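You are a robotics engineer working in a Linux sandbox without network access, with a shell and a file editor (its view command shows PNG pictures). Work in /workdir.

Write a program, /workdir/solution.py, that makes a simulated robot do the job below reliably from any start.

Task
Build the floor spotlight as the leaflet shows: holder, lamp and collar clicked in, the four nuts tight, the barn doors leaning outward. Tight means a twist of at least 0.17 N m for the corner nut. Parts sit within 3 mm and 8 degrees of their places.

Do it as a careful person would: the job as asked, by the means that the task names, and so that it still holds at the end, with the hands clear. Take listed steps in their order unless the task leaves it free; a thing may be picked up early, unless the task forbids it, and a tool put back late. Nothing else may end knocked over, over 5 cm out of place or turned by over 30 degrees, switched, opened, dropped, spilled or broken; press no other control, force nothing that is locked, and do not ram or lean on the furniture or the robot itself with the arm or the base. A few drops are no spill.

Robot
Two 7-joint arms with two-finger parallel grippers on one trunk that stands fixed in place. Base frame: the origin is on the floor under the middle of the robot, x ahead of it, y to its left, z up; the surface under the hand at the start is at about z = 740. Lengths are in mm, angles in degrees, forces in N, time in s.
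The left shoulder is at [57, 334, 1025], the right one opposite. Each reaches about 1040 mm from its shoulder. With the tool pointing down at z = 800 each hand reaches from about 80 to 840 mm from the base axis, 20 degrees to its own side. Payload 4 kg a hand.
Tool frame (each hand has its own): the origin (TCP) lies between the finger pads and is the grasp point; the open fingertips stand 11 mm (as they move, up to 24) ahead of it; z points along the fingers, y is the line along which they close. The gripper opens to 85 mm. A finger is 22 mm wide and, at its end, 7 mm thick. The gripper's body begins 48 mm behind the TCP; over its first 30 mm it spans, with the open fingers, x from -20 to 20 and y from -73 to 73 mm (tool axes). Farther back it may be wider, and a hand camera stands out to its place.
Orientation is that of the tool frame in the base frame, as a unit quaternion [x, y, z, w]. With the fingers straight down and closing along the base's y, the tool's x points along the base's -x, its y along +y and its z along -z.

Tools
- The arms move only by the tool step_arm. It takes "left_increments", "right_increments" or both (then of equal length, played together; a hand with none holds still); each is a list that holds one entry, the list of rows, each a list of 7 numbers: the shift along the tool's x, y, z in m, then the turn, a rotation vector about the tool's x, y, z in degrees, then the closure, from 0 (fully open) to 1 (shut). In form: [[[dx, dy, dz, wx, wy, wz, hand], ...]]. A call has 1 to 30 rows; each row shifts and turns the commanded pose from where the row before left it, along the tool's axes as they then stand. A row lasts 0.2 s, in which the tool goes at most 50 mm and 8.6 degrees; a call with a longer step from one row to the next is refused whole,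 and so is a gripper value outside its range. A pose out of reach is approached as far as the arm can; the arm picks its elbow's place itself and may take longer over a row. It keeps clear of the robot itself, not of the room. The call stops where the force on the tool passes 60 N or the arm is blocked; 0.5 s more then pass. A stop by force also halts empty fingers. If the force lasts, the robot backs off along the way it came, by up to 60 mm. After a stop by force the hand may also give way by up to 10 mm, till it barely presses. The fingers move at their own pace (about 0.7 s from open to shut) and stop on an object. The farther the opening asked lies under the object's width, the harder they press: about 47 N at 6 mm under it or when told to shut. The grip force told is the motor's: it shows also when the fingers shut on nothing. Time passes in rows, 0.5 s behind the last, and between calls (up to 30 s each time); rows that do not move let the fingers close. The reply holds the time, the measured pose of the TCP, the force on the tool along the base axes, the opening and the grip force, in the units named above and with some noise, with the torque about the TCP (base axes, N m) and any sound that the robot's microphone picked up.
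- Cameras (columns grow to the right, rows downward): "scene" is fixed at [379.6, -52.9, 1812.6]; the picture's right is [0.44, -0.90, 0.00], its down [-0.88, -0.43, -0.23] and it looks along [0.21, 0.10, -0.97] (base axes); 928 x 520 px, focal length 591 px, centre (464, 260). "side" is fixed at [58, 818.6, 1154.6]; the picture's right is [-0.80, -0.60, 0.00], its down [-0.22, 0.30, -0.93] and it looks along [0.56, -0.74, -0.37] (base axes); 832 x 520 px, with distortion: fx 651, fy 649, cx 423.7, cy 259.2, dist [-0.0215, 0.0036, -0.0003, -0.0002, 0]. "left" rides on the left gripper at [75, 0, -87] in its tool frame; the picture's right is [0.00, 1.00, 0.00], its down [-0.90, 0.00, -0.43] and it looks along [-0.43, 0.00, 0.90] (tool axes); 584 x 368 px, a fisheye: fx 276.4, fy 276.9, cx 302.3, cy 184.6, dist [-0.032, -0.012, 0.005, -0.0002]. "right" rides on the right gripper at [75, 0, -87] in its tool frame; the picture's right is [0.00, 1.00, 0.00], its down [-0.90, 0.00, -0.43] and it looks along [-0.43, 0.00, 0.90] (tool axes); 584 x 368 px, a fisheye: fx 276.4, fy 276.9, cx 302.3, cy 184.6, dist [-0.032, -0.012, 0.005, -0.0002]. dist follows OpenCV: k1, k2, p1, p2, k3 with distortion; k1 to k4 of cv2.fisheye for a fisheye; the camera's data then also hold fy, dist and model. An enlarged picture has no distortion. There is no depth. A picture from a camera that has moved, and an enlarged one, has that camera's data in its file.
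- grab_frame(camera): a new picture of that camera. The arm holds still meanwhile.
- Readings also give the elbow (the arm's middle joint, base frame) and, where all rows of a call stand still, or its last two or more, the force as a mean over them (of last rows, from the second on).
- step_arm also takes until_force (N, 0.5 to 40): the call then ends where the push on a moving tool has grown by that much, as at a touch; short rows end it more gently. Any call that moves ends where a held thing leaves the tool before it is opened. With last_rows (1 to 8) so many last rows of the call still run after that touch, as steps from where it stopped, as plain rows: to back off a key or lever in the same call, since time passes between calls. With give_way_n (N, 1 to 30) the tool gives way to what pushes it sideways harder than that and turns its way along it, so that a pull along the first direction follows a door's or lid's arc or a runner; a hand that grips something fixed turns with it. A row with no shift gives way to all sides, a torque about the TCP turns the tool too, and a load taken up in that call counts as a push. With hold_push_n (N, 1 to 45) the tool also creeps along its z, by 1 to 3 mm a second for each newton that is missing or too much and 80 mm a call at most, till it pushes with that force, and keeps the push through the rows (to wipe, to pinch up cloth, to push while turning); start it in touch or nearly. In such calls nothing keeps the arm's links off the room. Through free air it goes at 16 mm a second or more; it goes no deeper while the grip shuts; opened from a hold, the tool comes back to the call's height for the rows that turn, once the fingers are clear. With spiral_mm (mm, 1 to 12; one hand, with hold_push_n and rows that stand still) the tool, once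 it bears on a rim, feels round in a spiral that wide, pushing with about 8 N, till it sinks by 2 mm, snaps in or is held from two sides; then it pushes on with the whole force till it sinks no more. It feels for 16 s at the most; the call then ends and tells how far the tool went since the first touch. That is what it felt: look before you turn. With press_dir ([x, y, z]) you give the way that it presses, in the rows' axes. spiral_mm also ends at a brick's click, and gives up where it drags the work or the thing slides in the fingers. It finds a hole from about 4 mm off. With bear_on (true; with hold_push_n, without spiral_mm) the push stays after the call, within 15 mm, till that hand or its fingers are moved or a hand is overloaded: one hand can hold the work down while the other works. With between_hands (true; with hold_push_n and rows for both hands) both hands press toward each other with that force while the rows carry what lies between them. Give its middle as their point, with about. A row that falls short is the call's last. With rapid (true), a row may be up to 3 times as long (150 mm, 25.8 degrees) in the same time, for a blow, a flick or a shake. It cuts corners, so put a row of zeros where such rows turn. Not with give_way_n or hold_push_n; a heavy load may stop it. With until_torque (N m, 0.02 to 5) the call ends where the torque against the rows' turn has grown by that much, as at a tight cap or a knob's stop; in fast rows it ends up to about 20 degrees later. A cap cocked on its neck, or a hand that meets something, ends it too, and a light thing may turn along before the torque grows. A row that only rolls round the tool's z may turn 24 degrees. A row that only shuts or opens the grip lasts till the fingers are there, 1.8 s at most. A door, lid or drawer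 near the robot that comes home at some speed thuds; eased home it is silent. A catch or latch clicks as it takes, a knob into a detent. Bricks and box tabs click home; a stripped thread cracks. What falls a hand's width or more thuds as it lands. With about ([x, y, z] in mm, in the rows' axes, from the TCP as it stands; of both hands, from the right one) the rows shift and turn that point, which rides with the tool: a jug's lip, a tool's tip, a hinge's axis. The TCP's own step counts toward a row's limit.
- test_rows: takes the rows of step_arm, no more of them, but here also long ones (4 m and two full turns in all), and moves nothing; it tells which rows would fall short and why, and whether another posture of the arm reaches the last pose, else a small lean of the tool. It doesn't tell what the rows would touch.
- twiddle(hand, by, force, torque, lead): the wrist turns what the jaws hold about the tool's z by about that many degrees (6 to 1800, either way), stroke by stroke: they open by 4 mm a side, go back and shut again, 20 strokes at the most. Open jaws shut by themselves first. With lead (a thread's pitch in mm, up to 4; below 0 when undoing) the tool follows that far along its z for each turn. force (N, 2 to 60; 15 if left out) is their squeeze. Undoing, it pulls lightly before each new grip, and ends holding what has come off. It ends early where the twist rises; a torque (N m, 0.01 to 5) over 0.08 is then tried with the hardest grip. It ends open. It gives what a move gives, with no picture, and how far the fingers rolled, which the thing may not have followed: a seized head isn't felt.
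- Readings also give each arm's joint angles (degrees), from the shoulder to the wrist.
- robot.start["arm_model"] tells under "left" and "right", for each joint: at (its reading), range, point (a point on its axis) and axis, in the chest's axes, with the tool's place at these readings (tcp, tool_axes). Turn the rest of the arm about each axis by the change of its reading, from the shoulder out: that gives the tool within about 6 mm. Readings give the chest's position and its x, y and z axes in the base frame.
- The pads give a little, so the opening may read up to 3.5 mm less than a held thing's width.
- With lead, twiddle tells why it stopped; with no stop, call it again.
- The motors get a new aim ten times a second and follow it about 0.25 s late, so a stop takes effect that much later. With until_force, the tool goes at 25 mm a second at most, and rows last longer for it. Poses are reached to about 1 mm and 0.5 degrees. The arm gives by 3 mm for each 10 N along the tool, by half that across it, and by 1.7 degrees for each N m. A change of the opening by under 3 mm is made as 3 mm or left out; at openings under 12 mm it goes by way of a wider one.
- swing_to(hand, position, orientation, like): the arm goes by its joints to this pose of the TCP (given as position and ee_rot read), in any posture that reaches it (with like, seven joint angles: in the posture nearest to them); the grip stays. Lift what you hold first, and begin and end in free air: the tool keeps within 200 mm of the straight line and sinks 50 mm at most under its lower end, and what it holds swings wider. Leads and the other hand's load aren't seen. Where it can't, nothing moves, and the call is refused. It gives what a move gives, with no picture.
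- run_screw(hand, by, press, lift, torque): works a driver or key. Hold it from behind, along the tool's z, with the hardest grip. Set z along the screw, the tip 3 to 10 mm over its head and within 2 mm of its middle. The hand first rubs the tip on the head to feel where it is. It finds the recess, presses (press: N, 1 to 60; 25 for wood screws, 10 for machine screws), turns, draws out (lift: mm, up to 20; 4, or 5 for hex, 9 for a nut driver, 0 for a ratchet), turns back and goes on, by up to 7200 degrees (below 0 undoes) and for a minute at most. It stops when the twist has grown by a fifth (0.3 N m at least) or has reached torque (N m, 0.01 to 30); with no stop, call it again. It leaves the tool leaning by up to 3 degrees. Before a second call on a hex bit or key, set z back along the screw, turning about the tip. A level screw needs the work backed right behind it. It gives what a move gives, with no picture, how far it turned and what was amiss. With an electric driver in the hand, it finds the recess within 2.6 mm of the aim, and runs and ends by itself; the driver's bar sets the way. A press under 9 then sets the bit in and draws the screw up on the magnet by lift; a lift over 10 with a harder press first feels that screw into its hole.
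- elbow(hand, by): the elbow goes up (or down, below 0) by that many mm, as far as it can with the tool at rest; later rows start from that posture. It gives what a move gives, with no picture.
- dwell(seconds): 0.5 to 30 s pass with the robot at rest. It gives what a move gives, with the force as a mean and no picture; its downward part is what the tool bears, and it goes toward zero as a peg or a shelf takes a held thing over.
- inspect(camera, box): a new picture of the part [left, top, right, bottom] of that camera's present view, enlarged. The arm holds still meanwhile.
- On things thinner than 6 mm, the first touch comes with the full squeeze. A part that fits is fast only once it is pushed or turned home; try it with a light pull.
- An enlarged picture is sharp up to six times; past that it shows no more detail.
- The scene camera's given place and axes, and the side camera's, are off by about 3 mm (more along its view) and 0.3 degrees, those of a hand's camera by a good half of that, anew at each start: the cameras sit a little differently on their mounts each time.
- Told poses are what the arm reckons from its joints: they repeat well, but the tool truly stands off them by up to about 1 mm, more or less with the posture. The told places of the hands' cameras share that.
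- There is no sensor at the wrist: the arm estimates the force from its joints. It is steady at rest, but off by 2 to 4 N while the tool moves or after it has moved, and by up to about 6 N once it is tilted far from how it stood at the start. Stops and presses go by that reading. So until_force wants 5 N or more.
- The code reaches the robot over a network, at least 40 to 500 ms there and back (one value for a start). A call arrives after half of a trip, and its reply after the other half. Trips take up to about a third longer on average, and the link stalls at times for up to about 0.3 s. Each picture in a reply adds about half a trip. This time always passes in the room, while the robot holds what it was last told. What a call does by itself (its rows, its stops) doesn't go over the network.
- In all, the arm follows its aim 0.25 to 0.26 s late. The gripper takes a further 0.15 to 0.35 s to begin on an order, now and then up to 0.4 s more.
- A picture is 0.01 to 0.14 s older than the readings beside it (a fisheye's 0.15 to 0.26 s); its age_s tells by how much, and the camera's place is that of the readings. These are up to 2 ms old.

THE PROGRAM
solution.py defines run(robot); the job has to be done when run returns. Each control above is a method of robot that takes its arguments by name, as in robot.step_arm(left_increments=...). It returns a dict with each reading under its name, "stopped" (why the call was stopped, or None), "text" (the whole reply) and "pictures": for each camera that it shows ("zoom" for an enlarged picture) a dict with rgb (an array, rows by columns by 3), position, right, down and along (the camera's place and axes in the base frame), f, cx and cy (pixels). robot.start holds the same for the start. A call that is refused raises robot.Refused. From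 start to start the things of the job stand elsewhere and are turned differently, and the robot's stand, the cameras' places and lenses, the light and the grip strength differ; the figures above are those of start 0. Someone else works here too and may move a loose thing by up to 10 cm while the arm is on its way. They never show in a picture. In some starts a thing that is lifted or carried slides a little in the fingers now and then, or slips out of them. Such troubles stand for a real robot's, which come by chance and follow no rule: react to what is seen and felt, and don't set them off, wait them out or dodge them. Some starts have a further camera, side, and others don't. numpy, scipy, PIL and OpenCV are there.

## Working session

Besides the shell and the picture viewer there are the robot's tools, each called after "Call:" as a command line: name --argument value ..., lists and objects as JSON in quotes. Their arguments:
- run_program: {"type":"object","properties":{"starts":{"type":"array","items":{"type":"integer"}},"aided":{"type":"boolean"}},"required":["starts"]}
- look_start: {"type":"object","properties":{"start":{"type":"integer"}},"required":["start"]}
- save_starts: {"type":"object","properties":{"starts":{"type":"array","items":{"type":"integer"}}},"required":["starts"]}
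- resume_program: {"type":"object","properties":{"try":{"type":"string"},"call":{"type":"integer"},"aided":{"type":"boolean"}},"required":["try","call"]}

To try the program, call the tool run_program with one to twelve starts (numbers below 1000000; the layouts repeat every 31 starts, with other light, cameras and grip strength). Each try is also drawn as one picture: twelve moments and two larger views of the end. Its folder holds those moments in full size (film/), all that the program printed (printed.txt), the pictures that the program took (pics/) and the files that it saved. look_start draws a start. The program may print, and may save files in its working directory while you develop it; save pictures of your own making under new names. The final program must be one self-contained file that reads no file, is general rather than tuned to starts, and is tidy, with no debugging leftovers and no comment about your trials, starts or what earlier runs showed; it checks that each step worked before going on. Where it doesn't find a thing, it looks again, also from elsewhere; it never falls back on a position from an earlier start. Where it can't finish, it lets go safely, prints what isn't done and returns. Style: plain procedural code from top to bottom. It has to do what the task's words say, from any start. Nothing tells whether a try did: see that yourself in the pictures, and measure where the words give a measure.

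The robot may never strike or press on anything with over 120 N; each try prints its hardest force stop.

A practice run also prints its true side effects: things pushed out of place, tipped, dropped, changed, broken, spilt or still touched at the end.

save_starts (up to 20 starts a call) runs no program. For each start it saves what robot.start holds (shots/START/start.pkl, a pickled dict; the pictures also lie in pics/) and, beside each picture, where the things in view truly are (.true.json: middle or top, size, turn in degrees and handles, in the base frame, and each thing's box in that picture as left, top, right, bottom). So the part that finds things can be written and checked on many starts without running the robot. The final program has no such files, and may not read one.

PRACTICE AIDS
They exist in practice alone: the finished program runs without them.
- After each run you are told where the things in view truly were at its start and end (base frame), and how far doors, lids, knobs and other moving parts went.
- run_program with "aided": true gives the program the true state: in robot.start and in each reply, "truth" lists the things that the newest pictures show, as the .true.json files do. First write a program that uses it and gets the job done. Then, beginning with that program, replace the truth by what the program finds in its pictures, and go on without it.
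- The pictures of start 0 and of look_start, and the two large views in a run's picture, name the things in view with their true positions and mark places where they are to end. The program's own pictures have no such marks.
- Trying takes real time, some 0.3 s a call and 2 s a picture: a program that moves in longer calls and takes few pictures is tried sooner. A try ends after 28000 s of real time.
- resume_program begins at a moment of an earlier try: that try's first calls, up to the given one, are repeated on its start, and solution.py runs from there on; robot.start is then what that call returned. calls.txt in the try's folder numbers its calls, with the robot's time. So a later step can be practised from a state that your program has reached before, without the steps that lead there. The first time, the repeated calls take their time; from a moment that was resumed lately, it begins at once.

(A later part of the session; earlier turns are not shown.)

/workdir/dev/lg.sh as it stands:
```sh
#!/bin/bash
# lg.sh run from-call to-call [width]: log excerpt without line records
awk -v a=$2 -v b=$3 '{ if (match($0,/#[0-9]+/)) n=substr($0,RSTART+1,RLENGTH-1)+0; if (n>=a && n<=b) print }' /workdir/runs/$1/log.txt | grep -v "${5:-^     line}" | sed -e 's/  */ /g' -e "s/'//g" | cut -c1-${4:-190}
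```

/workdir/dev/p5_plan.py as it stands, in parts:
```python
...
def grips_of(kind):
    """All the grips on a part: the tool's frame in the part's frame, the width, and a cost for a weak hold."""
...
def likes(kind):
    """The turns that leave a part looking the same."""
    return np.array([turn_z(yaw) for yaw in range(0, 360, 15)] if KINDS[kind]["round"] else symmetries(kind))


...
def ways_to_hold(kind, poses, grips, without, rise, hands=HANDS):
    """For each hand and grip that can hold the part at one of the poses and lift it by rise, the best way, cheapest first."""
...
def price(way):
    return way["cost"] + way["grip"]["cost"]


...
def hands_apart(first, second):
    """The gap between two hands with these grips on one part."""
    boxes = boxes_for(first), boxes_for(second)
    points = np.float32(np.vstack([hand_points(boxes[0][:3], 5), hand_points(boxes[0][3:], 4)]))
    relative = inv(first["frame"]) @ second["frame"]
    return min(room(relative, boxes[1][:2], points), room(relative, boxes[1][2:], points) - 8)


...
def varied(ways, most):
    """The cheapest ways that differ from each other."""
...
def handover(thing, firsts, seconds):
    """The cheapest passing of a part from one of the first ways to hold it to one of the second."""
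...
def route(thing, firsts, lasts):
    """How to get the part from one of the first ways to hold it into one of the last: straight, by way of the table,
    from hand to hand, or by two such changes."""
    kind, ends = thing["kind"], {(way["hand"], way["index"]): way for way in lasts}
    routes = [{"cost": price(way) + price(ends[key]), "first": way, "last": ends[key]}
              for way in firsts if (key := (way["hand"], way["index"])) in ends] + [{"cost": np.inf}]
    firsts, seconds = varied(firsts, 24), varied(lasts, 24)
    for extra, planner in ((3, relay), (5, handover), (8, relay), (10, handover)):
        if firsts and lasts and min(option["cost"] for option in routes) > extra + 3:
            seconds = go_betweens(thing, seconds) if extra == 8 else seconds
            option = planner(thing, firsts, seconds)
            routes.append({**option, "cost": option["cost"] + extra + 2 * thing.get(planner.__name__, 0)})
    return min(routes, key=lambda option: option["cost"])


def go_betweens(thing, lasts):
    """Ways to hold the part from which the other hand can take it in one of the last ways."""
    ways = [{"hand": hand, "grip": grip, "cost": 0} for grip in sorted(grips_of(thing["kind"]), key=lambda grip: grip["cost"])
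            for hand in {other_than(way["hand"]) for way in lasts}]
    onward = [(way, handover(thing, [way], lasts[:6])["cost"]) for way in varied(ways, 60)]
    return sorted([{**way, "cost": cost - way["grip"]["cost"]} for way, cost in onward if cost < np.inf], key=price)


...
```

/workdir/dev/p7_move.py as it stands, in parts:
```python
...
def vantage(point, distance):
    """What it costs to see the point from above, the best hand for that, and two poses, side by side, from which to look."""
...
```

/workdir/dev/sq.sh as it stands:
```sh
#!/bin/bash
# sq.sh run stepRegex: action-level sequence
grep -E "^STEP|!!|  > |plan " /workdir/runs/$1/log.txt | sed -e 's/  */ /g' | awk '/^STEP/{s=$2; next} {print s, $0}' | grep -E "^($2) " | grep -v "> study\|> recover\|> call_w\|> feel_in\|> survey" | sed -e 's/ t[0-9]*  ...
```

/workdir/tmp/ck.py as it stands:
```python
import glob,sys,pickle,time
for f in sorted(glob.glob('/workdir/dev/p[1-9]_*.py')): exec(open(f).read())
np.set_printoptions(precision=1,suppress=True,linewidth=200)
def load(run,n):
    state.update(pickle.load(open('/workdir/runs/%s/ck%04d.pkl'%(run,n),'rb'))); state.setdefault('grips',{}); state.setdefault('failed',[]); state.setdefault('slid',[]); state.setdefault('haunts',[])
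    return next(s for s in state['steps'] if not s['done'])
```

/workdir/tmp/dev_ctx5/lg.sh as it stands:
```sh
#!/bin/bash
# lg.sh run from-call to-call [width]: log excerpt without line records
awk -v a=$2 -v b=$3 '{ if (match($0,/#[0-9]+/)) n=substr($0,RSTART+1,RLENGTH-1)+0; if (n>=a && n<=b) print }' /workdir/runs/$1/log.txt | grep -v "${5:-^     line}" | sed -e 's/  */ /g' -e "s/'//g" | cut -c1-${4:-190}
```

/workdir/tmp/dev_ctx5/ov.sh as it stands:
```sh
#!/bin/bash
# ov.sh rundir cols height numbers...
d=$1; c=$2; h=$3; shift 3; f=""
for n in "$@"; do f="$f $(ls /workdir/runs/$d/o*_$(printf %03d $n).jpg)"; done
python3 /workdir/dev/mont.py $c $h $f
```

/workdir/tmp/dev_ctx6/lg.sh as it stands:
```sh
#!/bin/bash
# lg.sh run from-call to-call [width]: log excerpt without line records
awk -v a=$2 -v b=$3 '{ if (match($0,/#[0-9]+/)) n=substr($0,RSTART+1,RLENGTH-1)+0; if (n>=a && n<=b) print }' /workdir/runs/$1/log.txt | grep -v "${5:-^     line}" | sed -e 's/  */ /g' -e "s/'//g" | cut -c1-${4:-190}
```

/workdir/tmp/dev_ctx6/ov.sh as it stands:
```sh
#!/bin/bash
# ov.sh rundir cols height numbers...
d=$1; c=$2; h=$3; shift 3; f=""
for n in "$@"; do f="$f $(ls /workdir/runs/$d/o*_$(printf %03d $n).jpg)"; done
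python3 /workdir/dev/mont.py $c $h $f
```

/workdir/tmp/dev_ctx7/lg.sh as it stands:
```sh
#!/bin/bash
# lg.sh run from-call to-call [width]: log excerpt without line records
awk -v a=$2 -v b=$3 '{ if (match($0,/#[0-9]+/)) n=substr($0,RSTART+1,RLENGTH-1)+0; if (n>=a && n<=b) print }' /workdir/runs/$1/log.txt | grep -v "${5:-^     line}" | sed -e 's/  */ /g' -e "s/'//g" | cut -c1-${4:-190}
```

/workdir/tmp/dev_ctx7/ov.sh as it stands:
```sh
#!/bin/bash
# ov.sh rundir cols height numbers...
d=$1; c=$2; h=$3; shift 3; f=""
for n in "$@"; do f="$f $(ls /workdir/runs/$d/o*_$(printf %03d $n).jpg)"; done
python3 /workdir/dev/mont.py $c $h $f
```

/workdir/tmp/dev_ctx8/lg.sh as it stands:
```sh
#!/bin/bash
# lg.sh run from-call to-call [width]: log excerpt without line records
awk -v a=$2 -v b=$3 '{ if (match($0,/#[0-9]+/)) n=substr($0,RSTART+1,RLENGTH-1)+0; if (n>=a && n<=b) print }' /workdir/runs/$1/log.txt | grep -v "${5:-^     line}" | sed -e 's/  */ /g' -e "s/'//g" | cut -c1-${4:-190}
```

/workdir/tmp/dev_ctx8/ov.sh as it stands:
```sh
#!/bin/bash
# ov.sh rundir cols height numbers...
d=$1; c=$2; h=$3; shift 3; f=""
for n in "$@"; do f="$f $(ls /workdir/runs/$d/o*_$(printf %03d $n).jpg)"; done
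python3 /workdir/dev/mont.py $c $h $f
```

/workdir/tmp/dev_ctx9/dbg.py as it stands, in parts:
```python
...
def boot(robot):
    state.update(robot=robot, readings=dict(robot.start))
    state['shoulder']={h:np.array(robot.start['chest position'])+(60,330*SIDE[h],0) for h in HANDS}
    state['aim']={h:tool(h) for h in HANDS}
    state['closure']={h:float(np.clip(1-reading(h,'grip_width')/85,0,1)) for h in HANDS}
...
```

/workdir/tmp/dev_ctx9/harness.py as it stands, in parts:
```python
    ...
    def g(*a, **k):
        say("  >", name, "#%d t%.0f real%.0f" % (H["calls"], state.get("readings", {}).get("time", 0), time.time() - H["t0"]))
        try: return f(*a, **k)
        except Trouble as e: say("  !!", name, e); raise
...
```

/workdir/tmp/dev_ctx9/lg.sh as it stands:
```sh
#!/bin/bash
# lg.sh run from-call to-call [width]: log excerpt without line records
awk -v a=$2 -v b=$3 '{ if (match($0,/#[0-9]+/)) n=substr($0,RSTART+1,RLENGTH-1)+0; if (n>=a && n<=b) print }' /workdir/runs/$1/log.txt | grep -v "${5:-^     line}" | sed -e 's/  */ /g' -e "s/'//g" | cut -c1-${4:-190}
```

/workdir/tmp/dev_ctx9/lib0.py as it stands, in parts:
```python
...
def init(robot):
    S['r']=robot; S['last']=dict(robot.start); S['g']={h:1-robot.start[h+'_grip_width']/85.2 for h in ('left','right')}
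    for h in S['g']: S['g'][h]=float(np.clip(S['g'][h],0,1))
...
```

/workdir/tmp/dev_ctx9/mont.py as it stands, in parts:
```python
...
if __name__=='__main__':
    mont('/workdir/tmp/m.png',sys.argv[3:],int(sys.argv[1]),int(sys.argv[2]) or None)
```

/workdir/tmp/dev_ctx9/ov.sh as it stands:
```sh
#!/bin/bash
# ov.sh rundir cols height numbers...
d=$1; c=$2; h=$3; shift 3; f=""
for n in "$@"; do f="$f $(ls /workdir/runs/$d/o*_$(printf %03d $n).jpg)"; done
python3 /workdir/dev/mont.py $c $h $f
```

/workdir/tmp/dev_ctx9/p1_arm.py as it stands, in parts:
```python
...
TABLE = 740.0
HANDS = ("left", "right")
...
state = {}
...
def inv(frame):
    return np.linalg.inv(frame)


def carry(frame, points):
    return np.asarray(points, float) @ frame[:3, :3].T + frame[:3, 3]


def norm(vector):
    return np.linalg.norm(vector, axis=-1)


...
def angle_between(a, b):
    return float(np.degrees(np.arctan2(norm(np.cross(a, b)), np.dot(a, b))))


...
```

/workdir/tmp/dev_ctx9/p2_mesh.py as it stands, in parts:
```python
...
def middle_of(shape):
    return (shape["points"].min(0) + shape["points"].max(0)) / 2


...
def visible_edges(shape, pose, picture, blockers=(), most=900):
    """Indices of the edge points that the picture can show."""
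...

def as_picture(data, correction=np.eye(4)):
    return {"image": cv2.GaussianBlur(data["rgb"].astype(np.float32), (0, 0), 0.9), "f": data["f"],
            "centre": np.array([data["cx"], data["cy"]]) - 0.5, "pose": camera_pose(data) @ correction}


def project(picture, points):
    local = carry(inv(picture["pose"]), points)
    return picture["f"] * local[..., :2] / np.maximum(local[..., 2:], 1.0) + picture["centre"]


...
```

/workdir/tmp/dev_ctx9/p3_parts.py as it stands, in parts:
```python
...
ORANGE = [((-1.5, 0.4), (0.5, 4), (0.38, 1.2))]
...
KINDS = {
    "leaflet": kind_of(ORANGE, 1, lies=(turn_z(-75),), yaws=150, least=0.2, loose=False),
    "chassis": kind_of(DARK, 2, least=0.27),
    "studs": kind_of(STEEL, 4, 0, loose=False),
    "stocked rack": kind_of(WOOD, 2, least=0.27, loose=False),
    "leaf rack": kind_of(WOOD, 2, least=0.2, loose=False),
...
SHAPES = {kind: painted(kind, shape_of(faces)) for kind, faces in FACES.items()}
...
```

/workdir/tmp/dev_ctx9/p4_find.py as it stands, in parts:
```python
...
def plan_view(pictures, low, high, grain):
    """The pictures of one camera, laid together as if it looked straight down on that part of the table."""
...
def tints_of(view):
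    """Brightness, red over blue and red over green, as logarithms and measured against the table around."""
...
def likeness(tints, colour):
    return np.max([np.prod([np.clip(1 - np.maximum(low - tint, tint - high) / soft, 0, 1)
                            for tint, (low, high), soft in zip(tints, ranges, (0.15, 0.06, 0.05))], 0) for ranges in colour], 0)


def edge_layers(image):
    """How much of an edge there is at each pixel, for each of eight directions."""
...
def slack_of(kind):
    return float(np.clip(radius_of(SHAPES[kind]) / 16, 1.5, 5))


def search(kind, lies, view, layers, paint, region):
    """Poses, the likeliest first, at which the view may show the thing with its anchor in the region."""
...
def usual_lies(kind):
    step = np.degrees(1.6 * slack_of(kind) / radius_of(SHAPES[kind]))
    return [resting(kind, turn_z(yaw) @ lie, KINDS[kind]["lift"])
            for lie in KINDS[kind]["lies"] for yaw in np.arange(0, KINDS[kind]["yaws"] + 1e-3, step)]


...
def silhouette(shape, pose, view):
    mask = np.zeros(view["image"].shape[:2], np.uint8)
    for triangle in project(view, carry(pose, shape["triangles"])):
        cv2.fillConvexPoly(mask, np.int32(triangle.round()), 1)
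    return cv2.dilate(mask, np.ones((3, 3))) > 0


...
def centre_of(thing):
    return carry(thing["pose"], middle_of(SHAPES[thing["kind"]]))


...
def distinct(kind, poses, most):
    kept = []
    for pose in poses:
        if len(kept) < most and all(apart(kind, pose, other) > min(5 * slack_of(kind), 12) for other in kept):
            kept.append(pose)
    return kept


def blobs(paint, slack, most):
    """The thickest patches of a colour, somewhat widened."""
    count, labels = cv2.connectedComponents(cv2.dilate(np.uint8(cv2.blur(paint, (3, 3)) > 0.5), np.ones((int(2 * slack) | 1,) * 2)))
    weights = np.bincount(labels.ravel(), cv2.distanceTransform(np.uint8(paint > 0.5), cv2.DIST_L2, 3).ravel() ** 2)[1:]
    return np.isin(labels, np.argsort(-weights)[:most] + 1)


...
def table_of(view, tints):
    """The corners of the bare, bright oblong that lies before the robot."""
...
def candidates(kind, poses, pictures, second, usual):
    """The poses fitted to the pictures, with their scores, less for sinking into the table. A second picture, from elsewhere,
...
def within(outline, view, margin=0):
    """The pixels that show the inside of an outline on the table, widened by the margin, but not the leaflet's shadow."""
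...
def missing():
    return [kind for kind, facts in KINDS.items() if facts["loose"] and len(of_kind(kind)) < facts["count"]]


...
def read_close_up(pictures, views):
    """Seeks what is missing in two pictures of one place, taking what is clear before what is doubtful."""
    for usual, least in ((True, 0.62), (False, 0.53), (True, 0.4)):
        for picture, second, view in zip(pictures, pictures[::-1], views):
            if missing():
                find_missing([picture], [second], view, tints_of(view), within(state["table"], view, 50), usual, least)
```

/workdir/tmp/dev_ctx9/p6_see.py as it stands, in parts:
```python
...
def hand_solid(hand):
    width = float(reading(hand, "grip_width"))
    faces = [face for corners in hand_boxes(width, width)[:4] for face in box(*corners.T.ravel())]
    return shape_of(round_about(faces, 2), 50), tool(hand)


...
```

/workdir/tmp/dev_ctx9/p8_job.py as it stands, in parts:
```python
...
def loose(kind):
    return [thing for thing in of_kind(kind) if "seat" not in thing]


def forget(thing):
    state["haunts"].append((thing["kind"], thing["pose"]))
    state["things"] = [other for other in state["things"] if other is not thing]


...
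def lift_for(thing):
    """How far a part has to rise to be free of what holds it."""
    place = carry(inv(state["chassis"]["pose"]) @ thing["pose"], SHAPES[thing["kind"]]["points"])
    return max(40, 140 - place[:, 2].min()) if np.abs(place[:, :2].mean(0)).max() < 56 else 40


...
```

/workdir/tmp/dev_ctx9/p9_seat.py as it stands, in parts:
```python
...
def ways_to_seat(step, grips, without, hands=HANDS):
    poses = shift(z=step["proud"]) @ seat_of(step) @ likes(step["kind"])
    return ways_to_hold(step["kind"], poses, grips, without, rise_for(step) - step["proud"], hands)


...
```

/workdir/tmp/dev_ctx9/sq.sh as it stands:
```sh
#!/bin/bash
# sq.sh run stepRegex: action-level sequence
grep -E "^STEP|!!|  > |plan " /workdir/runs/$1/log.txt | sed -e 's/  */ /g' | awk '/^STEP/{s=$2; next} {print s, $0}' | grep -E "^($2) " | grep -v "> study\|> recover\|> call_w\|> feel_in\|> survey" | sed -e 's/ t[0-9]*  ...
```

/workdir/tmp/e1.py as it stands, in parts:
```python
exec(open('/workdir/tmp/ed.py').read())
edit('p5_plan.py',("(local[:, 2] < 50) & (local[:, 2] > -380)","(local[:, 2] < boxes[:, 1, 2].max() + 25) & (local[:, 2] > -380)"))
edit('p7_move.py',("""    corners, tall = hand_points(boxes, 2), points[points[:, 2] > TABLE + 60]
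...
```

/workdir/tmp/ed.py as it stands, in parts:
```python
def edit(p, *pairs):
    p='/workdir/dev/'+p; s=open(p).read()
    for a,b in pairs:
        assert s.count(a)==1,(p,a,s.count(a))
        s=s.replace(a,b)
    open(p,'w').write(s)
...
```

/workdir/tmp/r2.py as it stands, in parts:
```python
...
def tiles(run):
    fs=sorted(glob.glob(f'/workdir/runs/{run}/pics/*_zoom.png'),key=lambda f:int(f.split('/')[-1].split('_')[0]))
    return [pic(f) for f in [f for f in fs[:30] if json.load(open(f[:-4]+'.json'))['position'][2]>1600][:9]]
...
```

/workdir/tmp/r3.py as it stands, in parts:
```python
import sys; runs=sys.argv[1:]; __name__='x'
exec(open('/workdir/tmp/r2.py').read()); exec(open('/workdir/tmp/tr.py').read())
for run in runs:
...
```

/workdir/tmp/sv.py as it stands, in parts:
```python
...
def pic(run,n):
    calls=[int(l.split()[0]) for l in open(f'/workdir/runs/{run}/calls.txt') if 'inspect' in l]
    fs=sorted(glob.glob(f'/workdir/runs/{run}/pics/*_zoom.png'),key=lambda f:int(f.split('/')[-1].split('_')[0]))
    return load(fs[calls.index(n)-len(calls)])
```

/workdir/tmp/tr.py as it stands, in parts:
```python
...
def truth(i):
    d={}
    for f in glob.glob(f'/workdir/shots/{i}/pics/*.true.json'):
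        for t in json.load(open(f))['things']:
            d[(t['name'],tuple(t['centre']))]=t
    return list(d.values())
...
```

```bash
cd /workdir && export OMP_NUM_THREADS=1 OPENBLAS_NUM_THREADS=1 && cat > tmp/h2.py <<'EOF'
exec(open('/workdir/tmp/ck.py').read())
for run,n in (('035_start70',532),):
    step=load(run,n); kind=step['kind']
    for thing in loose(kind):
        print(kind,centre_of(thing),angle_between(thing['pose'][:3,1],Z))
        firsts=ways_to_hold(kind, thing["pose"] @ likes(kind), grips_of(kind), [thing], lift_for(thing))
        print(len(firsts),[(w['hand'],round(w['grip']['width']),round(w['gap'],1),round(price(w),1)) for w in firsts[:6]])
        print([(round(g['width'],1),round(g['cost'],1),round(angle_between(g['frame'][:3,2],Y))) for g in grips_of(kind) if g['width']>10])
        lasts=ways_to_seat(step, grips_of(kind), [thing]); print(len(lasts),{w['hand'] for w in lasts})
        t0=time.time(); p=route(thing,firsts,lasts); print(p['cost'],time.time()-t0)
EOF
python3 tmp/h2.py; grep -c . tmp/r3a.txt tmp/r3b.txt
```

```text
plain panel [ 590.5 -288.8  741.5] 8.42199368020977e-15
14 [('right', 79, 11.7, np.float64(1.3)), ('right', 79, 6.6, np.float64(1.3)), ('right', 79, 7.4, np.float64(1.5)), ('right', 79, 7.4, np.float64(1.8)), ('right', 79, 10.3, np.float64(2.2)), ('right', 79, 6.3, np.float64(2.4))]
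[(np.float64(79.0), np.float64(0.9), 0), (np.float64(79.0), np.float64(1.1), 8), (np.float64(79.0), np.float64(1.0), 8), (np.float64(79.0), np.float64(1.8), 17), (np.float64(79.0), np.float64(1.8), 17), (np.float64(79.0), np.float64(2.7), 30), (np.float64(79.0), np.float64(2.8), 30), (np.float64(79.0), np.float64(3.0), 45), (np.float64(79.0), np.float64(3.2), 45), (np.float64(79.0), np.float64(2.4), 60), (np.float64(79.0), np.float64(2.4), 60), (np.float64(79.0), np.float64(0.9), 0), (np.float64(79.0), np.float64(1.1), 8), (np.float64(79.0), np.float64(1.0), 8), (np.float64(79.0), np.float64(1.8), 17), (np.float64(79.0), np.float64(1.8), 17), (np.float64(79.0), np.float64(2.7), 30), (np.float64(79.0), np.float64(2.8), 30), (np.float64(79.0), np.float64(3.0), 45), (np.float64(79.0), np.float64(3.2), 45), (np.float64(79.0), np.float64(2.4), 60), (np.float64(79.0), np.float64(2.4), 60)]
74 {'left', 'right'}
inf 2.252028465270996
tmp/r3a.txt:3
tmp/r3b.txt:4
```

```bash
cd /workdir && export OMP_NUM_THREADS=1 OPENBLAS_NUM_THREADS=1 && cat >> tmp/h2.py <<'EOF'
        F=varied(firsts,24); S=varied(lasts,24); print(len(F),[w['hand'][0] for w in F],[w['hand'][0] for w in S])
        for f in F:
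            row=[]
            for s in S:
                if s['hand']==f['hand']: continue
                row.append(max(hands_apart(f['grip'],{**s['grip'],'frame':like@s['grip']['frame']}) for like in likes(kind)))
            print(round(angle_between(f['grip']['frame'][:3,2],Y)),np.round(row).astype(int))
        print([ (round(s['grip']['frame'][0,3]),round(angle_between(s['grip']['frame'][:3,2],-Z))) for s in S if s['hand']=='left'])
EOF
python3 tmp/h2.py | tail -n +6
```

```text
6 ['r', 'r', 'r', 'r', 'r', 'r'] ['l', 'l', 'l', 'l', 'l', 'l', 'l', 'l', 'l', 'l', 'l', 'l', 'l', 'l', 'l', 'l', 'r', 'r', 'r', 'r']
8 [-13 -13 -10 -10 -12 -11 -13 -13 -11 -19 -11 -15 -15 -15 -10 -10]
8 [-13 -13 -10 -10 -11 -10 -13 -13 -11 -19 -11 -14 -14 -13  -9  -9]
17 [-13 -13  -7  -7 -11  -9 -14 -14 -10 -16 -10 -11 -11  -9  -7  -7]
30 [-13 -13  -6  -6 -11  -8 -14 -14  -4 -10  -4  -8  -8  -7  -6  -6]
30 [-13 -13  -6  -6 -11  -8 -13 -13  -4 -12  -4  -8  -8  -7  -7  -7]
17 [-13 -13  -7  -7 -11  -9 -14 -14 -10 -16 -10 -11 -11  -9  -7  -7]
[(3, 0), (3, 0), (-13, 17), (-13, 17), (-11, 17), (-15, 8), (15, 8), (15, 8), (-24, 8), (-6, 30), (-24, 8), (6, 30), (6, 30), (-1, 45), (12, 30), (12, 30)]
```

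```bash
cd /workdir && export OMP_NUM_THREADS=1 OPENBLAS_NUM_THREADS=1 && cat > tmp/e2.py <<'EOF'
exec(open('/workdir/tmp/ed.py').read())
edit('p5_plan.py',('''    from hand to hand, or by two such changes."""''','''    from hand to hand, or by up to three such changes."""'''),
("""((3, relay), (5, handover), (8, relay), (10, handover)):""","""((3, relay), (5, handover), (8, relay), (10, handover), (20, handover)):"""),
("""if extra == 8 else seconds""","""if extra in (8, 20) else seconds"""),
("""    onward = [(way, handover(thing, [way], lasts[:6])["cost"]) for way in varied(ways, 60)]
""","""    onward = [(way, handover(thing, [way], [last for last in lasts if last["hand"] != way["hand"]][:6])["cost"]) for way in varied(ways, 60)]
"""))
EOF
python3 tmp/e2.py; cat > tmp/h2.py <<'EOF'
exec(open('/workdir/tmp/ck.py').read())
for run,n in (('035_start70',532),):
    step=load(run,n); kind=step['kind']
    for thing in loose(kind):
        firsts=ways_to_hold(kind, thing["pose"] @ likes(kind), grips_of(kind), [thing], lift_for(thing))
        for hands in (HANDS,['left'],['right']):
            lasts=ways_to_seat(step, grips_of(kind), [thing],hands)
            t0=time.time(); p=route(thing,firsts,lasts); print(hands,p['cost'],time.time()-t0, p['taken']['frame'][:3,2:].T if 'taken' in p else '')
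EOF
python3 tmp/h2.py; cat tmp/r3a.txt tmp/r3b.txt
```

```text
('left', 'right') 16.97976856839069 2.1836750507354736 [[-0.9  0.  -0.5]
 [50.7  0.  51.1]]
['left'] 25.604871897487804 5.622706890106201 [[-0.9  0.  -0.5]
 [50.7  0.  51.1]]
['right'] 16.97976856839069 2.590700626373291 [[-0.9  0.  -0.5]
 [50.7  0.  51.1]]
035 85 L23 missing ['rest'] 10s
035 82 L20 missing [] 11s
035 78 L16 missing [] 8s
035 71 L9 missing ['rest'] 14s
035 67 L5 missing [] 12s
035 65 L3 missing ['rest'] 8s
034 24 L24 missing ['rest'] 9s
035 86 L24 missing ['rest'] 7s
035 84 L22 missing ['rest'] 7s
035 81 L19 missing ['leaflet'] 12s
035 72 L10 missing ['rest'] 7s
035 70 L8 missing ['rest'] 9s
035 66 L4 missing [] 8s
034 3 L3 missing ['rest'] 9s
034 22 L22 missing ['rest'] 14s
```

```bash
cd /workdir && export OMP_NUM_THREADS=1 OPENBLAS_NUM_THREADS=1 && cat > tmp/st2.py <<'EOF'
# replay a study: st2.py 035/72:406 ...
import sys; args=sys.argv[1:]
exec(open('/workdir/tmp/ck.py').read()); import json
sys.path.insert(0,'/workdir/tmp'); import sv
_rating=rating; seen={}
def rating(kind,pose,score,view,paint):
    r=_rating(kind,pose,score,view,paint); seen.setdefault(kind,[]).append((r,score,pose)); return r
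_fm=find_missing
def find_missing(p,s,v,t,f,usual,least):
    seen.clear(); _fm(p,s,v,t,f,usual,least)
    for k,l in seen.items():
        l.sort(key=lambda x:-x[0]); print('   ',usual,least,k,*['%.2f/%.2f@%d,%d,%d t%d'%(r,s,*carry(q,middle_of(SHAPES[k])),angle_between(q[:3,2],Z)) for r,s,q in l[:2]])
ims=[]
for a in args:
    r,n=a.split(':'); run=r.replace('/','_start'); n=int(n); step=load(run,n)
    if 'lost at' in state: point,half=state.pop('lost at'),150
    else:
        thing=next(t for t in loose(step['kind']) if t.get('unsure')); forget(thing); point,half=np.append(centre_of(thing)[:2],TABLE+10),100
    cs=[c for c in (int(l.split()[0]) for l in open(f'/workdir/runs/{run}/calls.txt') if 'inspect' in l) if c>n][:2]
    hand=vantage(point,1.8*half)[1]; pictures=[as_picture(sv.pic(run,c),state['correction'][hand]) for c in cs]; views=[]; state['readings'][hand+'_grip_width']=85
    for p in pictures:
        views.append(plan_view([p],point[:2]-half,point[:2]+half,1.0)); t=p['pose']@inv(state['correction'][hand])@inv(state['lenses'][hand]['mount'])
        views[-1]['image'][silhouette(hand_solid(hand)[0],t,views[-1])]=0
    known=len(state['things']); t0=time.time(); print(a,missing()); read_close_up(pictures,views)
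    print('  ->',[(t['kind'],centre_of(t).round(1),round(angle_between(t['pose'][:3,2],Z))) for t in state['things'][known:]],'%.0fs'%(time.time()-t0))
    for p in pictures:
        im=np.ascontiguousarray((np.clip(p['image'][...,::-1]/255,0,1)**.7*255).astype(np.uint8))
        for t in state['things'][known:]:
            sh=SHAPES[t['kind']]
            for u in project(p,carry(t['pose'],sh['points'][visible_edges(sh,t['pose'],p)])): cv2.circle(im,(int(u[0]),int(u[1])),1,(0,0,255),-1)
        ims.append(cv2.resize(im,(420,420)))
ims+= [ims[0]*0]*(-len(ims)%4 if len(ims)>2 else 0)
cv2.imwrite('/workdir/tmp/m.png',np.vstack([np.hstack(ims[i:i+4]) for i in range(0,len(ims),4)]))
EOF
ls runs/035_start72/ck04* runs/035_start70/ck03* | tr '\n' ' '; dev/sq.sh 035_start78 "1|4|5" 2200; python3 tmp/st2.py 035/72:406 035/70:333
```

```text
runs/035_start70/ck0312.pkl runs/035_start70/ck0321.pkl runs/035_start70/ck0333.pkl runs/035_start70/ck0342.pkl runs/035_start70/ck0347.pkl runs/035_start70/ck0356.pkl runs/035_start70/ck0375.pkl runs/035_start70/ck0395.pkl runs/035_start72/ck0406.pkl runs/035_start72/ck0415.pkl runs/035_start72/ck0420.pkl runs/035_start72/ck0429.pkl runs/035_start72/ck0479.pkl plan 3.5 l L17 w56 g15 gc0.7 last:l L17 w56 g3 gc0.7;refine #69;plan 0.5 l L17 w56 g15 gc0.7 last:l L17 w56 g3 gc0.7;pick_up #71;!! the reflector is not where it was;plan 3.5 l L17 w56 g16 gc0.7 last:l L17 w56 g3 gc0.7;refine #89;plan 0.5 l L17 w56 g15 gc0.7 last:l L17 w56 g3 gc0.7;pick_up #91;!! the reflector is not where it was;plan 3.5 l L17 w56 g15 gc0.7 last:l L17 w56 g3 gc0.7;refine #109;plan 0.5 l L17 w56 g15 gc0.7 last:l L17 w56 g3 gc0.7;pick_up #111;plan 0.0 last:l L17 w56 g3 gc0.7;put_home #122;check_seat #138;plan 1.8 l L0 w3 g17 gc0.7 last:l L0 w3 g16 gc0.7;refine #271;!!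 is not where it was;plan 2.2 l L0 w3 g17 gc0.7 last:l L0 w3 g16 gc0.7;refine #286;!! is not where it was;seek #298;make_sure #310;make_sure #319;plan 1.8 l L0 w3 g25 gc0.7 last:l L0 w3 g16 gc0.7;refine #331;plan -1.2 l L1 w3 g25 gc0.7 last:l L0 w3 g16 gc0.7;pick_up #333;plan 0.0 last:l L0 w3 g16 gc0.7;put_home #342;!! will not go in;plan 0.0 last:l L19 w3 g8 gc0.7;put_home #398;check_seat #423;plan 2.6 l L0 w3 g25 gc0.7 last:l L0 w3 g16 gc0.7;refine #436;plan -0.4 l L0 w3 g25 gc0.7 last:l L0 w3 g16 gc0.7;pick_up #438;plan 0.0 last:l L0 w3 g16 gc0.7;put_home #447;!! will not go in;plan 0.0 last:l L0 w3 g16 gc0.7;put_home #478;!! will not go in;plan 0.0 last:l L0 w3 g16 gc0.7;put_home #508;put_aside #538;set_down #538;!! the arm was stopped on its way;!! the arm was stopped on its way;!! the arm was stopped on its way;!! is not where it was;make_sure #552;!! is not where it was;make_sure #571;make_sure #580;make_sure #589;make_sure #598;make_sure #607;make_sure #616;make_sure #625;make_sure #634;make_sure #643;make_sure #652;make_sure #661;make_sure #670;make_sure #679;make_sure #688;make_sure #697;make_sure #706;make_sure #715;make_sure #724;make_sure #733;make_sure #742;make_sure #751;make_sure #760;make_sure #769;make_sure #778;make_sure #787;make_sure #796;make_sure #805;make_sure #814;make_sure #823;make_sure #832;make_sure #841;make_sure #850;make_sure #859;make_sure #868;make_sure #877;make_sure #886;make_sure #895;make_sure #904;make_sure #913;make_sure #922;make_sure #931;make_sure #940;make_sure #949;make_sure #958;make_sure #967;make_sure #976;make_sure #985;make_sure #994;

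035/72:406 ['plain panel']
    True 0.62 plain panel 0.44/0.47@613,320,784 t4 0.44/0.46@613,320,784 t4
    True 0.62 plain panel 0.47/0.50@613,323,785 t1 0.47/0.49@613,323,785 t1
    False 0.53 plain panel 0.53/0.57@613,328,788 t14 0.49/0.52@613,319,784 t171
    False 0.53 plain panel 0.45/0.45@613,326,786 t82 0.40/0.47@613,322,785 t2
    True 0.4 plain panel 0.44/0.47@613,320,784 t4 0.44/0.46@613,320,784 t4
  -> [('plain panel', array([613.7, 320.9, 784.7]), 4)] 7s
035/70:333 ['plain panel']
    True 0.62 plain panel 0.32/0.43@632,268,785 t0 0.32/0.43@632,268,785 t0
    True 0.62 plain panel 0.29/0.44@632,265,784 t4 0.29/0.44@632,265,784 t4
    False 0.53 plain panel 0.63/0.71@632,278,784 t176 0.54/0.63@631,284,784 t5
  -> [('plain panel', array([632. , 278.5, 785. ]), 176)] 4s
```

View /workdir/tmp/m.png

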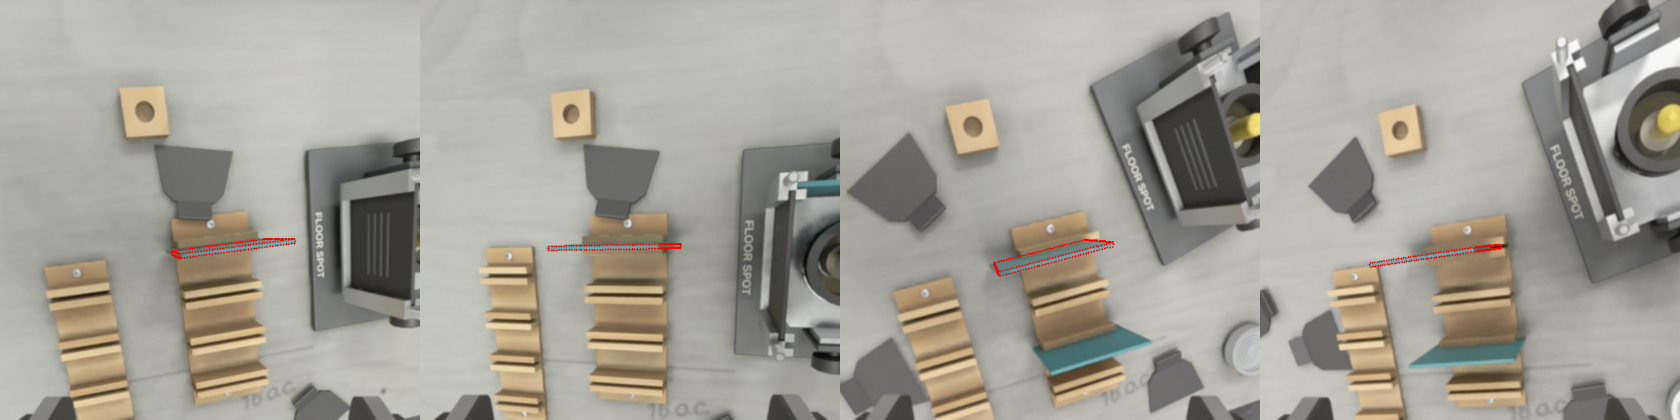

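```bash
cd /workdir && (dev/lg.sh 035_start78 69 78 150 "xxxx"; dev/lg.sh 035_start78 271 290 150 xxx;  dev/lg.sh 035_start78 331 340 150 xxx ) | grep -A1 "locate \(louv\|refl\)" | grep -v "^--"; grep -h "locate louvred" runs/03[05]_*/log.txt | awk '{z=$8+0; if (z<795) print $4}' | sort -n | tr '\n' ' '
```

```text
 locate reflector 0.48 at [209.4 499.3 755.2] moved [0.9 0.5 0.2] [0.0 0.0 0.2] o0071_014.jpg 0.0s
 truth off [0.6 -0.3 -0.2] tilt 0 mine 0 yaw -47.0 mine 0
 locate reflector 0.25 at [209.2 499.3 755.1] moved [-0.1 -0.0 0.1] [0.0 0.0 0.0] o0076_017.jpg 0.0s
 truth off [0.8 -0.3 -0.1] tilt 0 mine 0 yaw -47.0 mine 45
 locate louvred panel 0.27 at [233.4 709.0 785.5] moved [1.9 1.5 0.0] [0.0 -0.1 0.4] o0273_060.jpg 0.1s
 truth off [70.6 -109.0 0.5] tilt 0 mine 0 yaw -51.0 mine 129
 locate louvred panel 0.25 at [131.6 626.9 785.5] moved [-1.8 -1.4 0.0] [-0.1 0.1 0.3] o0288_061.jpg 0.1s
 truth off [107.4 -79.9 0.5] tilt 0 mine 0 yaw -51.0 mine 129
 locate louvred panel 0.47 at [300.7 598.2 786.7] moved [-2.9 -2.4 0.0] [-0.3 0.4 0.2] o0333_062.jpg 0.2s
 truth off [3.3 1.8 -0.7] tilt 0 mine 1 yaw -51.0 mine -50
 locate louvred panel 0.56 at [303.1 600.2 786.7] moved [2.5 2.0 -0.0] [0.1 -0.1 -0.2] o0338_066.jpg 0.3s
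 truth off [0.9 -0.2 -0.7] tilt 0 mine 1 yaw -51.0 mine 129
0.22 0.25 0.27 0.30 0.36 0.39 0.39 0.40 0.41 0.41 0.42 0.42 0.42 0.42 0.42 0.43 0.43 0.43 0.43 0.43 0.43 0.43 0.43 0.43 0.44 0.44 0.45 0.45 0.45 0.45 0.45 0.45 0.45 0.46 0.46 0.46 0.46 0.46 0.46 0.47 0.47 0.48 0.48 0.48 0.48 0.48 0.48 0.49 0.49 0.49 0.49 0.50 0.52 0.52 0.53 0.53 0.53 0.53 0.53 0.54 0.54 0.55 0.55 0.56 0.56 0.56 0.57 0.57 0.57 0.58 0.58 0.59 0.60 0.64 0.66 0.68 0.69 0.70 0.72 0.76 0.77 0.77 0.78 0.78 0.79 0.79 0.79 0.80 0.80 0.80 0.80 0.81 0.82 0.83 0.83 0.85 0.85 0.85 0.86 0.86 0.86 0.86 0.87 0.87 0.88 0.88 0.88 0.89 0.89 0.90 0.90 0.90 0.91 0.91 0.92 0.93 0.94 0.97 0.97 0.97 0.97 0.98 
```

```bash
cd /workdir && cat > tmp/r4.py <<'EOF'
exec(open('/workdir/tmp/ck.py').read()); exec(open('/workdir/tmp/tr.py').read())
N={'spotlight chassis':'chassis','spill ring':'ring','lens mount':'mount','stepped lens':'lens','amber filter':'filter','barn door leaf':'leaf','lamp holder':'holder','lamp capsule':'lamp'}
fs=sorted(glob.glob('/workdir/tmp/sur_*.pkl'),key=lambda f:int(f.split('start')[1][:-4])%31); racks={}
for f in fs:
    n=int(f.split('start')[1][:-4]); things=pickle.load(open(f,'rb')); bad=[]
    for t in truth(n%31):
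        k=N.get(t['name'],t['name']); d=min([norm((centre_of(x)-t['centre'])[:2]) for x in things if x['kind']==k],default=999)
        if d>14: bad.append('%s %d'%(k,d))
    for k in ('leaf rack','leaflet','block','collar','nut'):
        c=np.array([centre_of(x)[:2] for x in things if x['kind']==k]); ref=racks.setdefault((n%31,k),c)
        if len(c)<KINDS[k]['count']: bad.append('no '+k)
        elif len(ref) and max(norm(ref-x).min() for x in c)>20: bad.append('differs '+k)
    if bad: print(f[17:20],n,'L%d'%(n%31),bad)
print(len(fs))
EOF
sleep 280; python3 tmp/r4.py; dev/ov.sh 035_start78 4 400 14 17 62 66
```

```text
025 3 L3 ['differs leaflet']
034 3 L3 ['differs leaflet']
024 3 L3 ['differs leaflet']
030 3 L3 ['differs leaflet']
031 3 L3 ['differs leaflet']
035 71 L9 ['leaf 14']
025 9 L9 ['leaf 14']
031 9 L9 ['leaf 14']
031 16 L16 ['ring 999', 'leaf 58']
025 16 L16 ['ring 999', 'leaf 328']
030 16 L16 ['ring 999', 'leaf 328']
030 17 L17 ['leaf 145']
024 17 L17 ['leaf 145']
035 81 L19 ['no leaflet']
82
```

View /workdir/tmp/m.png

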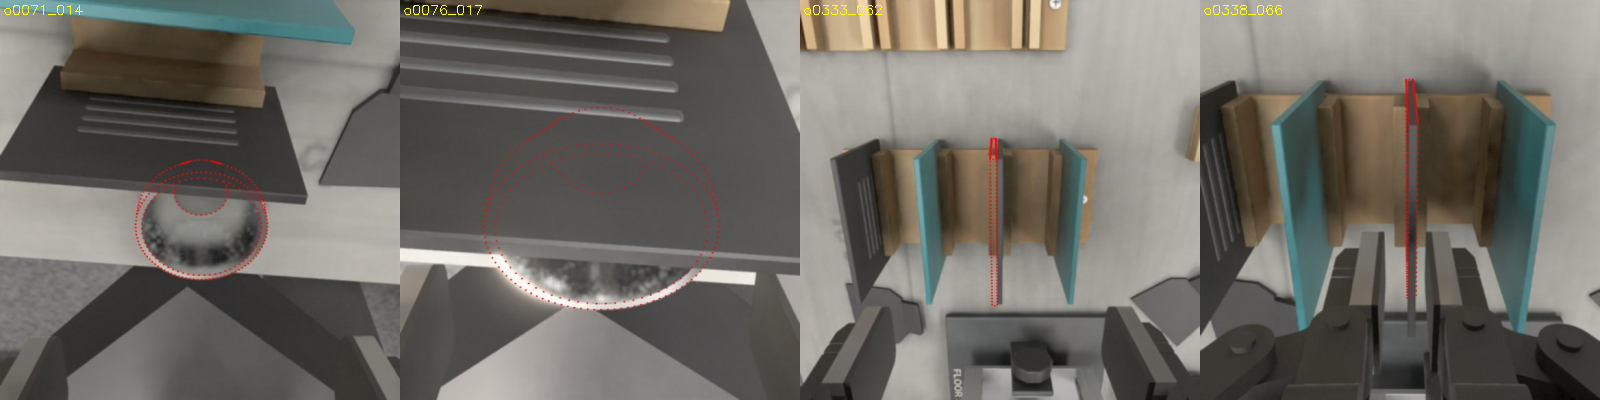

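```bash
cd /workdir && export OMP_NUM_THREADS=1 OPENBLAS_NUM_THREADS=1 && cat > tmp/r5.py <<'EOF'
import sys; runs=sys.argv[1:]; __name__='x'
exec(open('/workdir/tmp/r2.py').read()); ims=[]
for run in runs:
    try: ps=tiles(run); assert len(ps)==9
    except Exception: continue
    state.clear(); state.update(things=[],refuted=[],haunts=[]); view=plan_view(ps,(-50,-750),(1100,1150),1.5); tints=tints_of(view); state['table']=table_of(view,tints)
    free=within(state['table'],view); layers=edge_layers(view['image']); kind='leaflet'
    paint=likeness(tints,ORANGE)*free; poses=distinct(kind,search(kind,usual_lies(kind),view,layers,paint,blobs(paint,slack_of(kind),10)),11)
    f=[(rating(kind,p,s,view,paint),s,p) for p,s in candidates(kind,poses,ps,[],True)]; f.sort(key=lambda x:-x[0])
    print(run[:3],run[9:],' '.join('%.2f/%.2f@%d,%d'%(r,s,*p[:2,3]) for r,s,p in f[:2]),end='; ',flush=True)
    im=np.ascontiguousarray(np.uint8(view['image'][...,::-1])); cv2.polylines(im,[np.int32(project(view,np.c_[state['table'],[740]*4]))],True,(0,255,0),2)
    if f:
        for u in project(view,carry(f[0][2],SHAPES[kind]['points'])): cv2.circle(im,(int(u[0]),int(u[1])),2,(0,0,255),-1)
    ims.append(cv2.resize(im,None,fx=.5,fy=.5,interpolation=cv2.INTER_AREA))
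cv2.imwrite('/workdir/tmp/m.png',np.hstack(ims[:4]))
EOF
python3 tmp/r5.py 035_start65 030_start3 035_start81 030_start19
```

```text
035 65 0.38/0.46@763,513 0.28/0.32@761,513; 030 3 0.28/0.28@753,512 0.26/0.30@753,509; 035 81 0.19/0.27@905,-202 0.17/0.20@894,-204; 030 19 0.28/0.29@893,-215 0.24/0.26@896,-212; 
```

View /workdir/tmp/m.png

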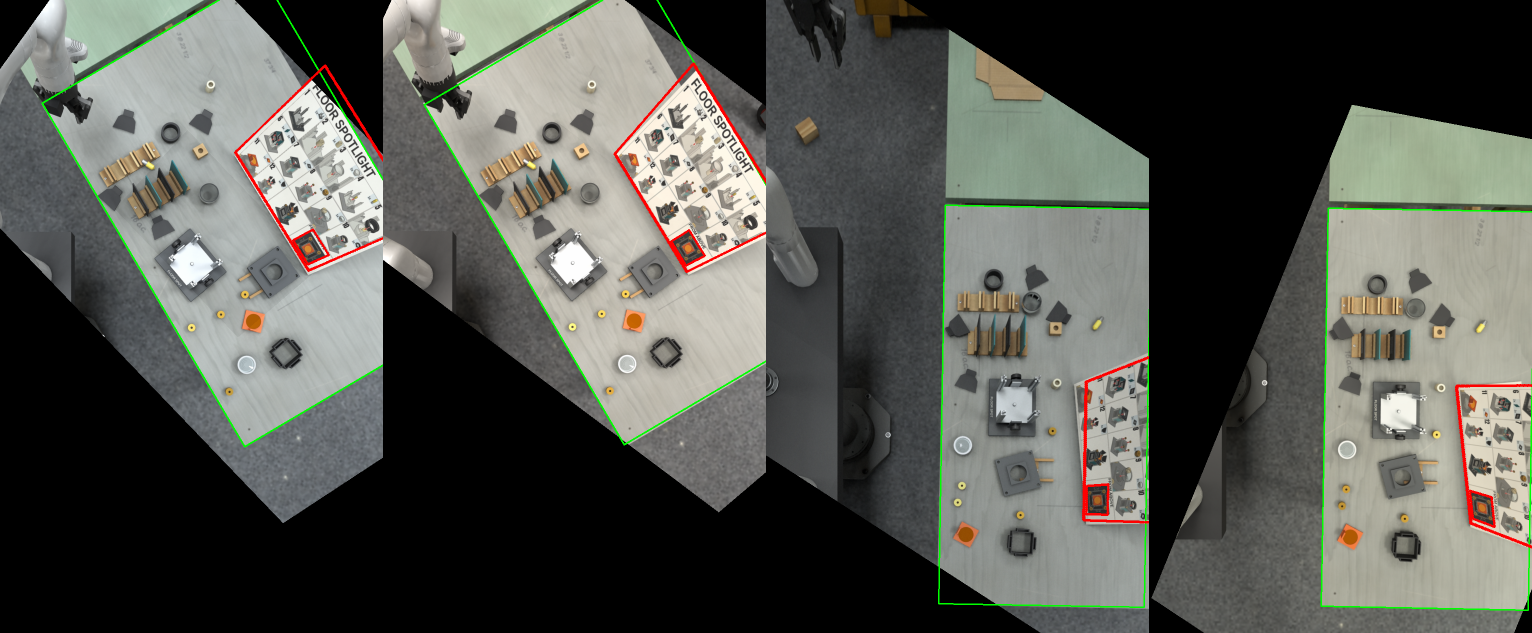

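```bash
cd /workdir && cat runs/035_start85/printed.txt | uniq -c; dev/sq.sh 035_start85 "19" 3000 | sed -e 's/ l L[0-9]* w12 g0 gc0.0//g' -e 's/ r L[0-9]* w12 g0 gc0.0//g'; grep -n "locate \(chassis\|mount\)" runs/035_start82/log.txt | awk '{gsub(/[\[\]]/,""); if (sqrt($10*$10+$11*$11)>4) print}' | cut -c1-130
```

```text
      1 nut: the nut is not where it was
      1 leaf: there is no way to take a leaf to its seat
      1 leaf: the leaf is not where it was
      1 leaf: the leaf could not be gripped
      1 Not done: leaf
      1 calls 1833 sim 2716 real 3868 cpu 226 steps 19
plan 31.3 slide [-27.6 -4.9 0.0];refine #1353;plan 28.3 slide [-27.6 -4.9 0.0];slide_clear #1355;make_sure #1363;plan inf;make_sure #1373;plan 32.3 slide [-24.2 14.0 0.0];refine #1385;plan 29.4 slide [27.6 -4.9 0.0];slide_clear #1387;make_sure #1395;plan 32.3 slide [24.2 14.0 0.0];refine #1408;plan 29.2 slide [24.2 14.0 0.0];slide_clear #1410;make_sure #1418;plan 32.4 slide [21.4 -18.0 0.0];refine #1430;plan 28.5 slide [-18.0 -21.4 0.0];slide_clear #1432;make_sure #1440;plan 32.3 slide [-21.4 18.0 0.0];refine #1452;plan 29.3 slide [21.4 -18.0 0.0];slide_clear #1454;make_sure #1462;!! the leaf is not where it was;plan 32.4 slide [-4.9 -27.6 0.0];refine #1485;plan 29.3 slide [-18.0 21.4 0.0];slide_clear #1487;make_sure #1495;plan 31.5 slide [-4.9 -27.6 0.0];refine #1507;plan 29.5 slide [-4.9 -27.6 0.0];slide_clear #1509;make_sure #1517;plan 32.4 slide [-4.9 27.6 0.0];refine #1529;plan 29.4 slide [0.0 28.0 0.0];slide_clear #1531;make_sure #1539;plan 32.3 slide [-21.4 -18.0 0.0];refine #1551;plan 29.4 slide [14.0 24.2 0.0];refine #1557;plan 29.1 slide [-21.4 -18.0 0.0];slide_clear #1559;make_sure #1567;plan 33.3 slide [-26.3 9.6 0.0];refine #1580;plan 30.2 slide [-26.3 9.6 0.0];slide_clear #1582;make_sure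 #1590;plan 13.4 l L4 w30 g2 gc3.5 taken w3;refine #1602;plan 12.7 l L19 w30 g3 gc6.1 taken w3;pick_up #1604;!! the leaf could not be gripped;make_sure #1615;plan 33.5 slide [9.6 -26.3 0.0];refine #1627;plan 30.5 slide [9.6 -26.3 0.0];slide_clear #1629;make_sure #1637;plan 33.6 slide [14.0 24.2 0.0];refine #1649;plan 30.6 slide [14.0 24.2 0.0];slide_clear #1651;make_sure #1659;plan 34.3 slide [28.0 0.0 0.0];refine #1671;plan 31.3 slide [26.3 9.6 0.0];refine #1676;plan 31.3 slide [28.0 0.0 0.0];refine #1682;plan 31.3 slide [-27.6 -4.9 0.0];slide_clear #1684;make_sure #1692;plan 34.3 slide [28.0 0.0 0.0];refine #1704;plan 31.3 slide [26.3 9.6 0.0];slide_clear #1706;make_sure #1714;plan 34.3 slide [-26.3 9.6 0.0];refine #1726;plan 31.3 slide [27.6 -4.9 0.0];slide_clear #1728;make_sure #1736;plan 34.3 slide [-26.3 9.6 0.0];refine #1748;plan 31.2 slide [-26.3 9.6 0.0];refine #1753;plan 16.7 r L26 w30 g1 gc7.9 taken w3;refine #1763;plan 16.5 r L26 w30 g1 gc7.9 taken w3;pick_up #1765;plan 12.4 r L180 w30 g0 gc7.9 taken w3;pass_over #1776;plan 0.0 last:l L26 w3 g14 gc0.9;put_home #1797;check_seat #1822;

450:   locate chassis 0.26 at 628.3 -91.5 805.8 moved 13.5 0.9 0.0 -0.1 0.0 -3.5 o0407_089.jpg 0.2s
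451:   locate chassis 0.69 at 646.9 -91.0 805.7 moved 32.1 1.4 -0.0 0.0 0.0 -19.0 o0407_090.jpg 0.3s
```

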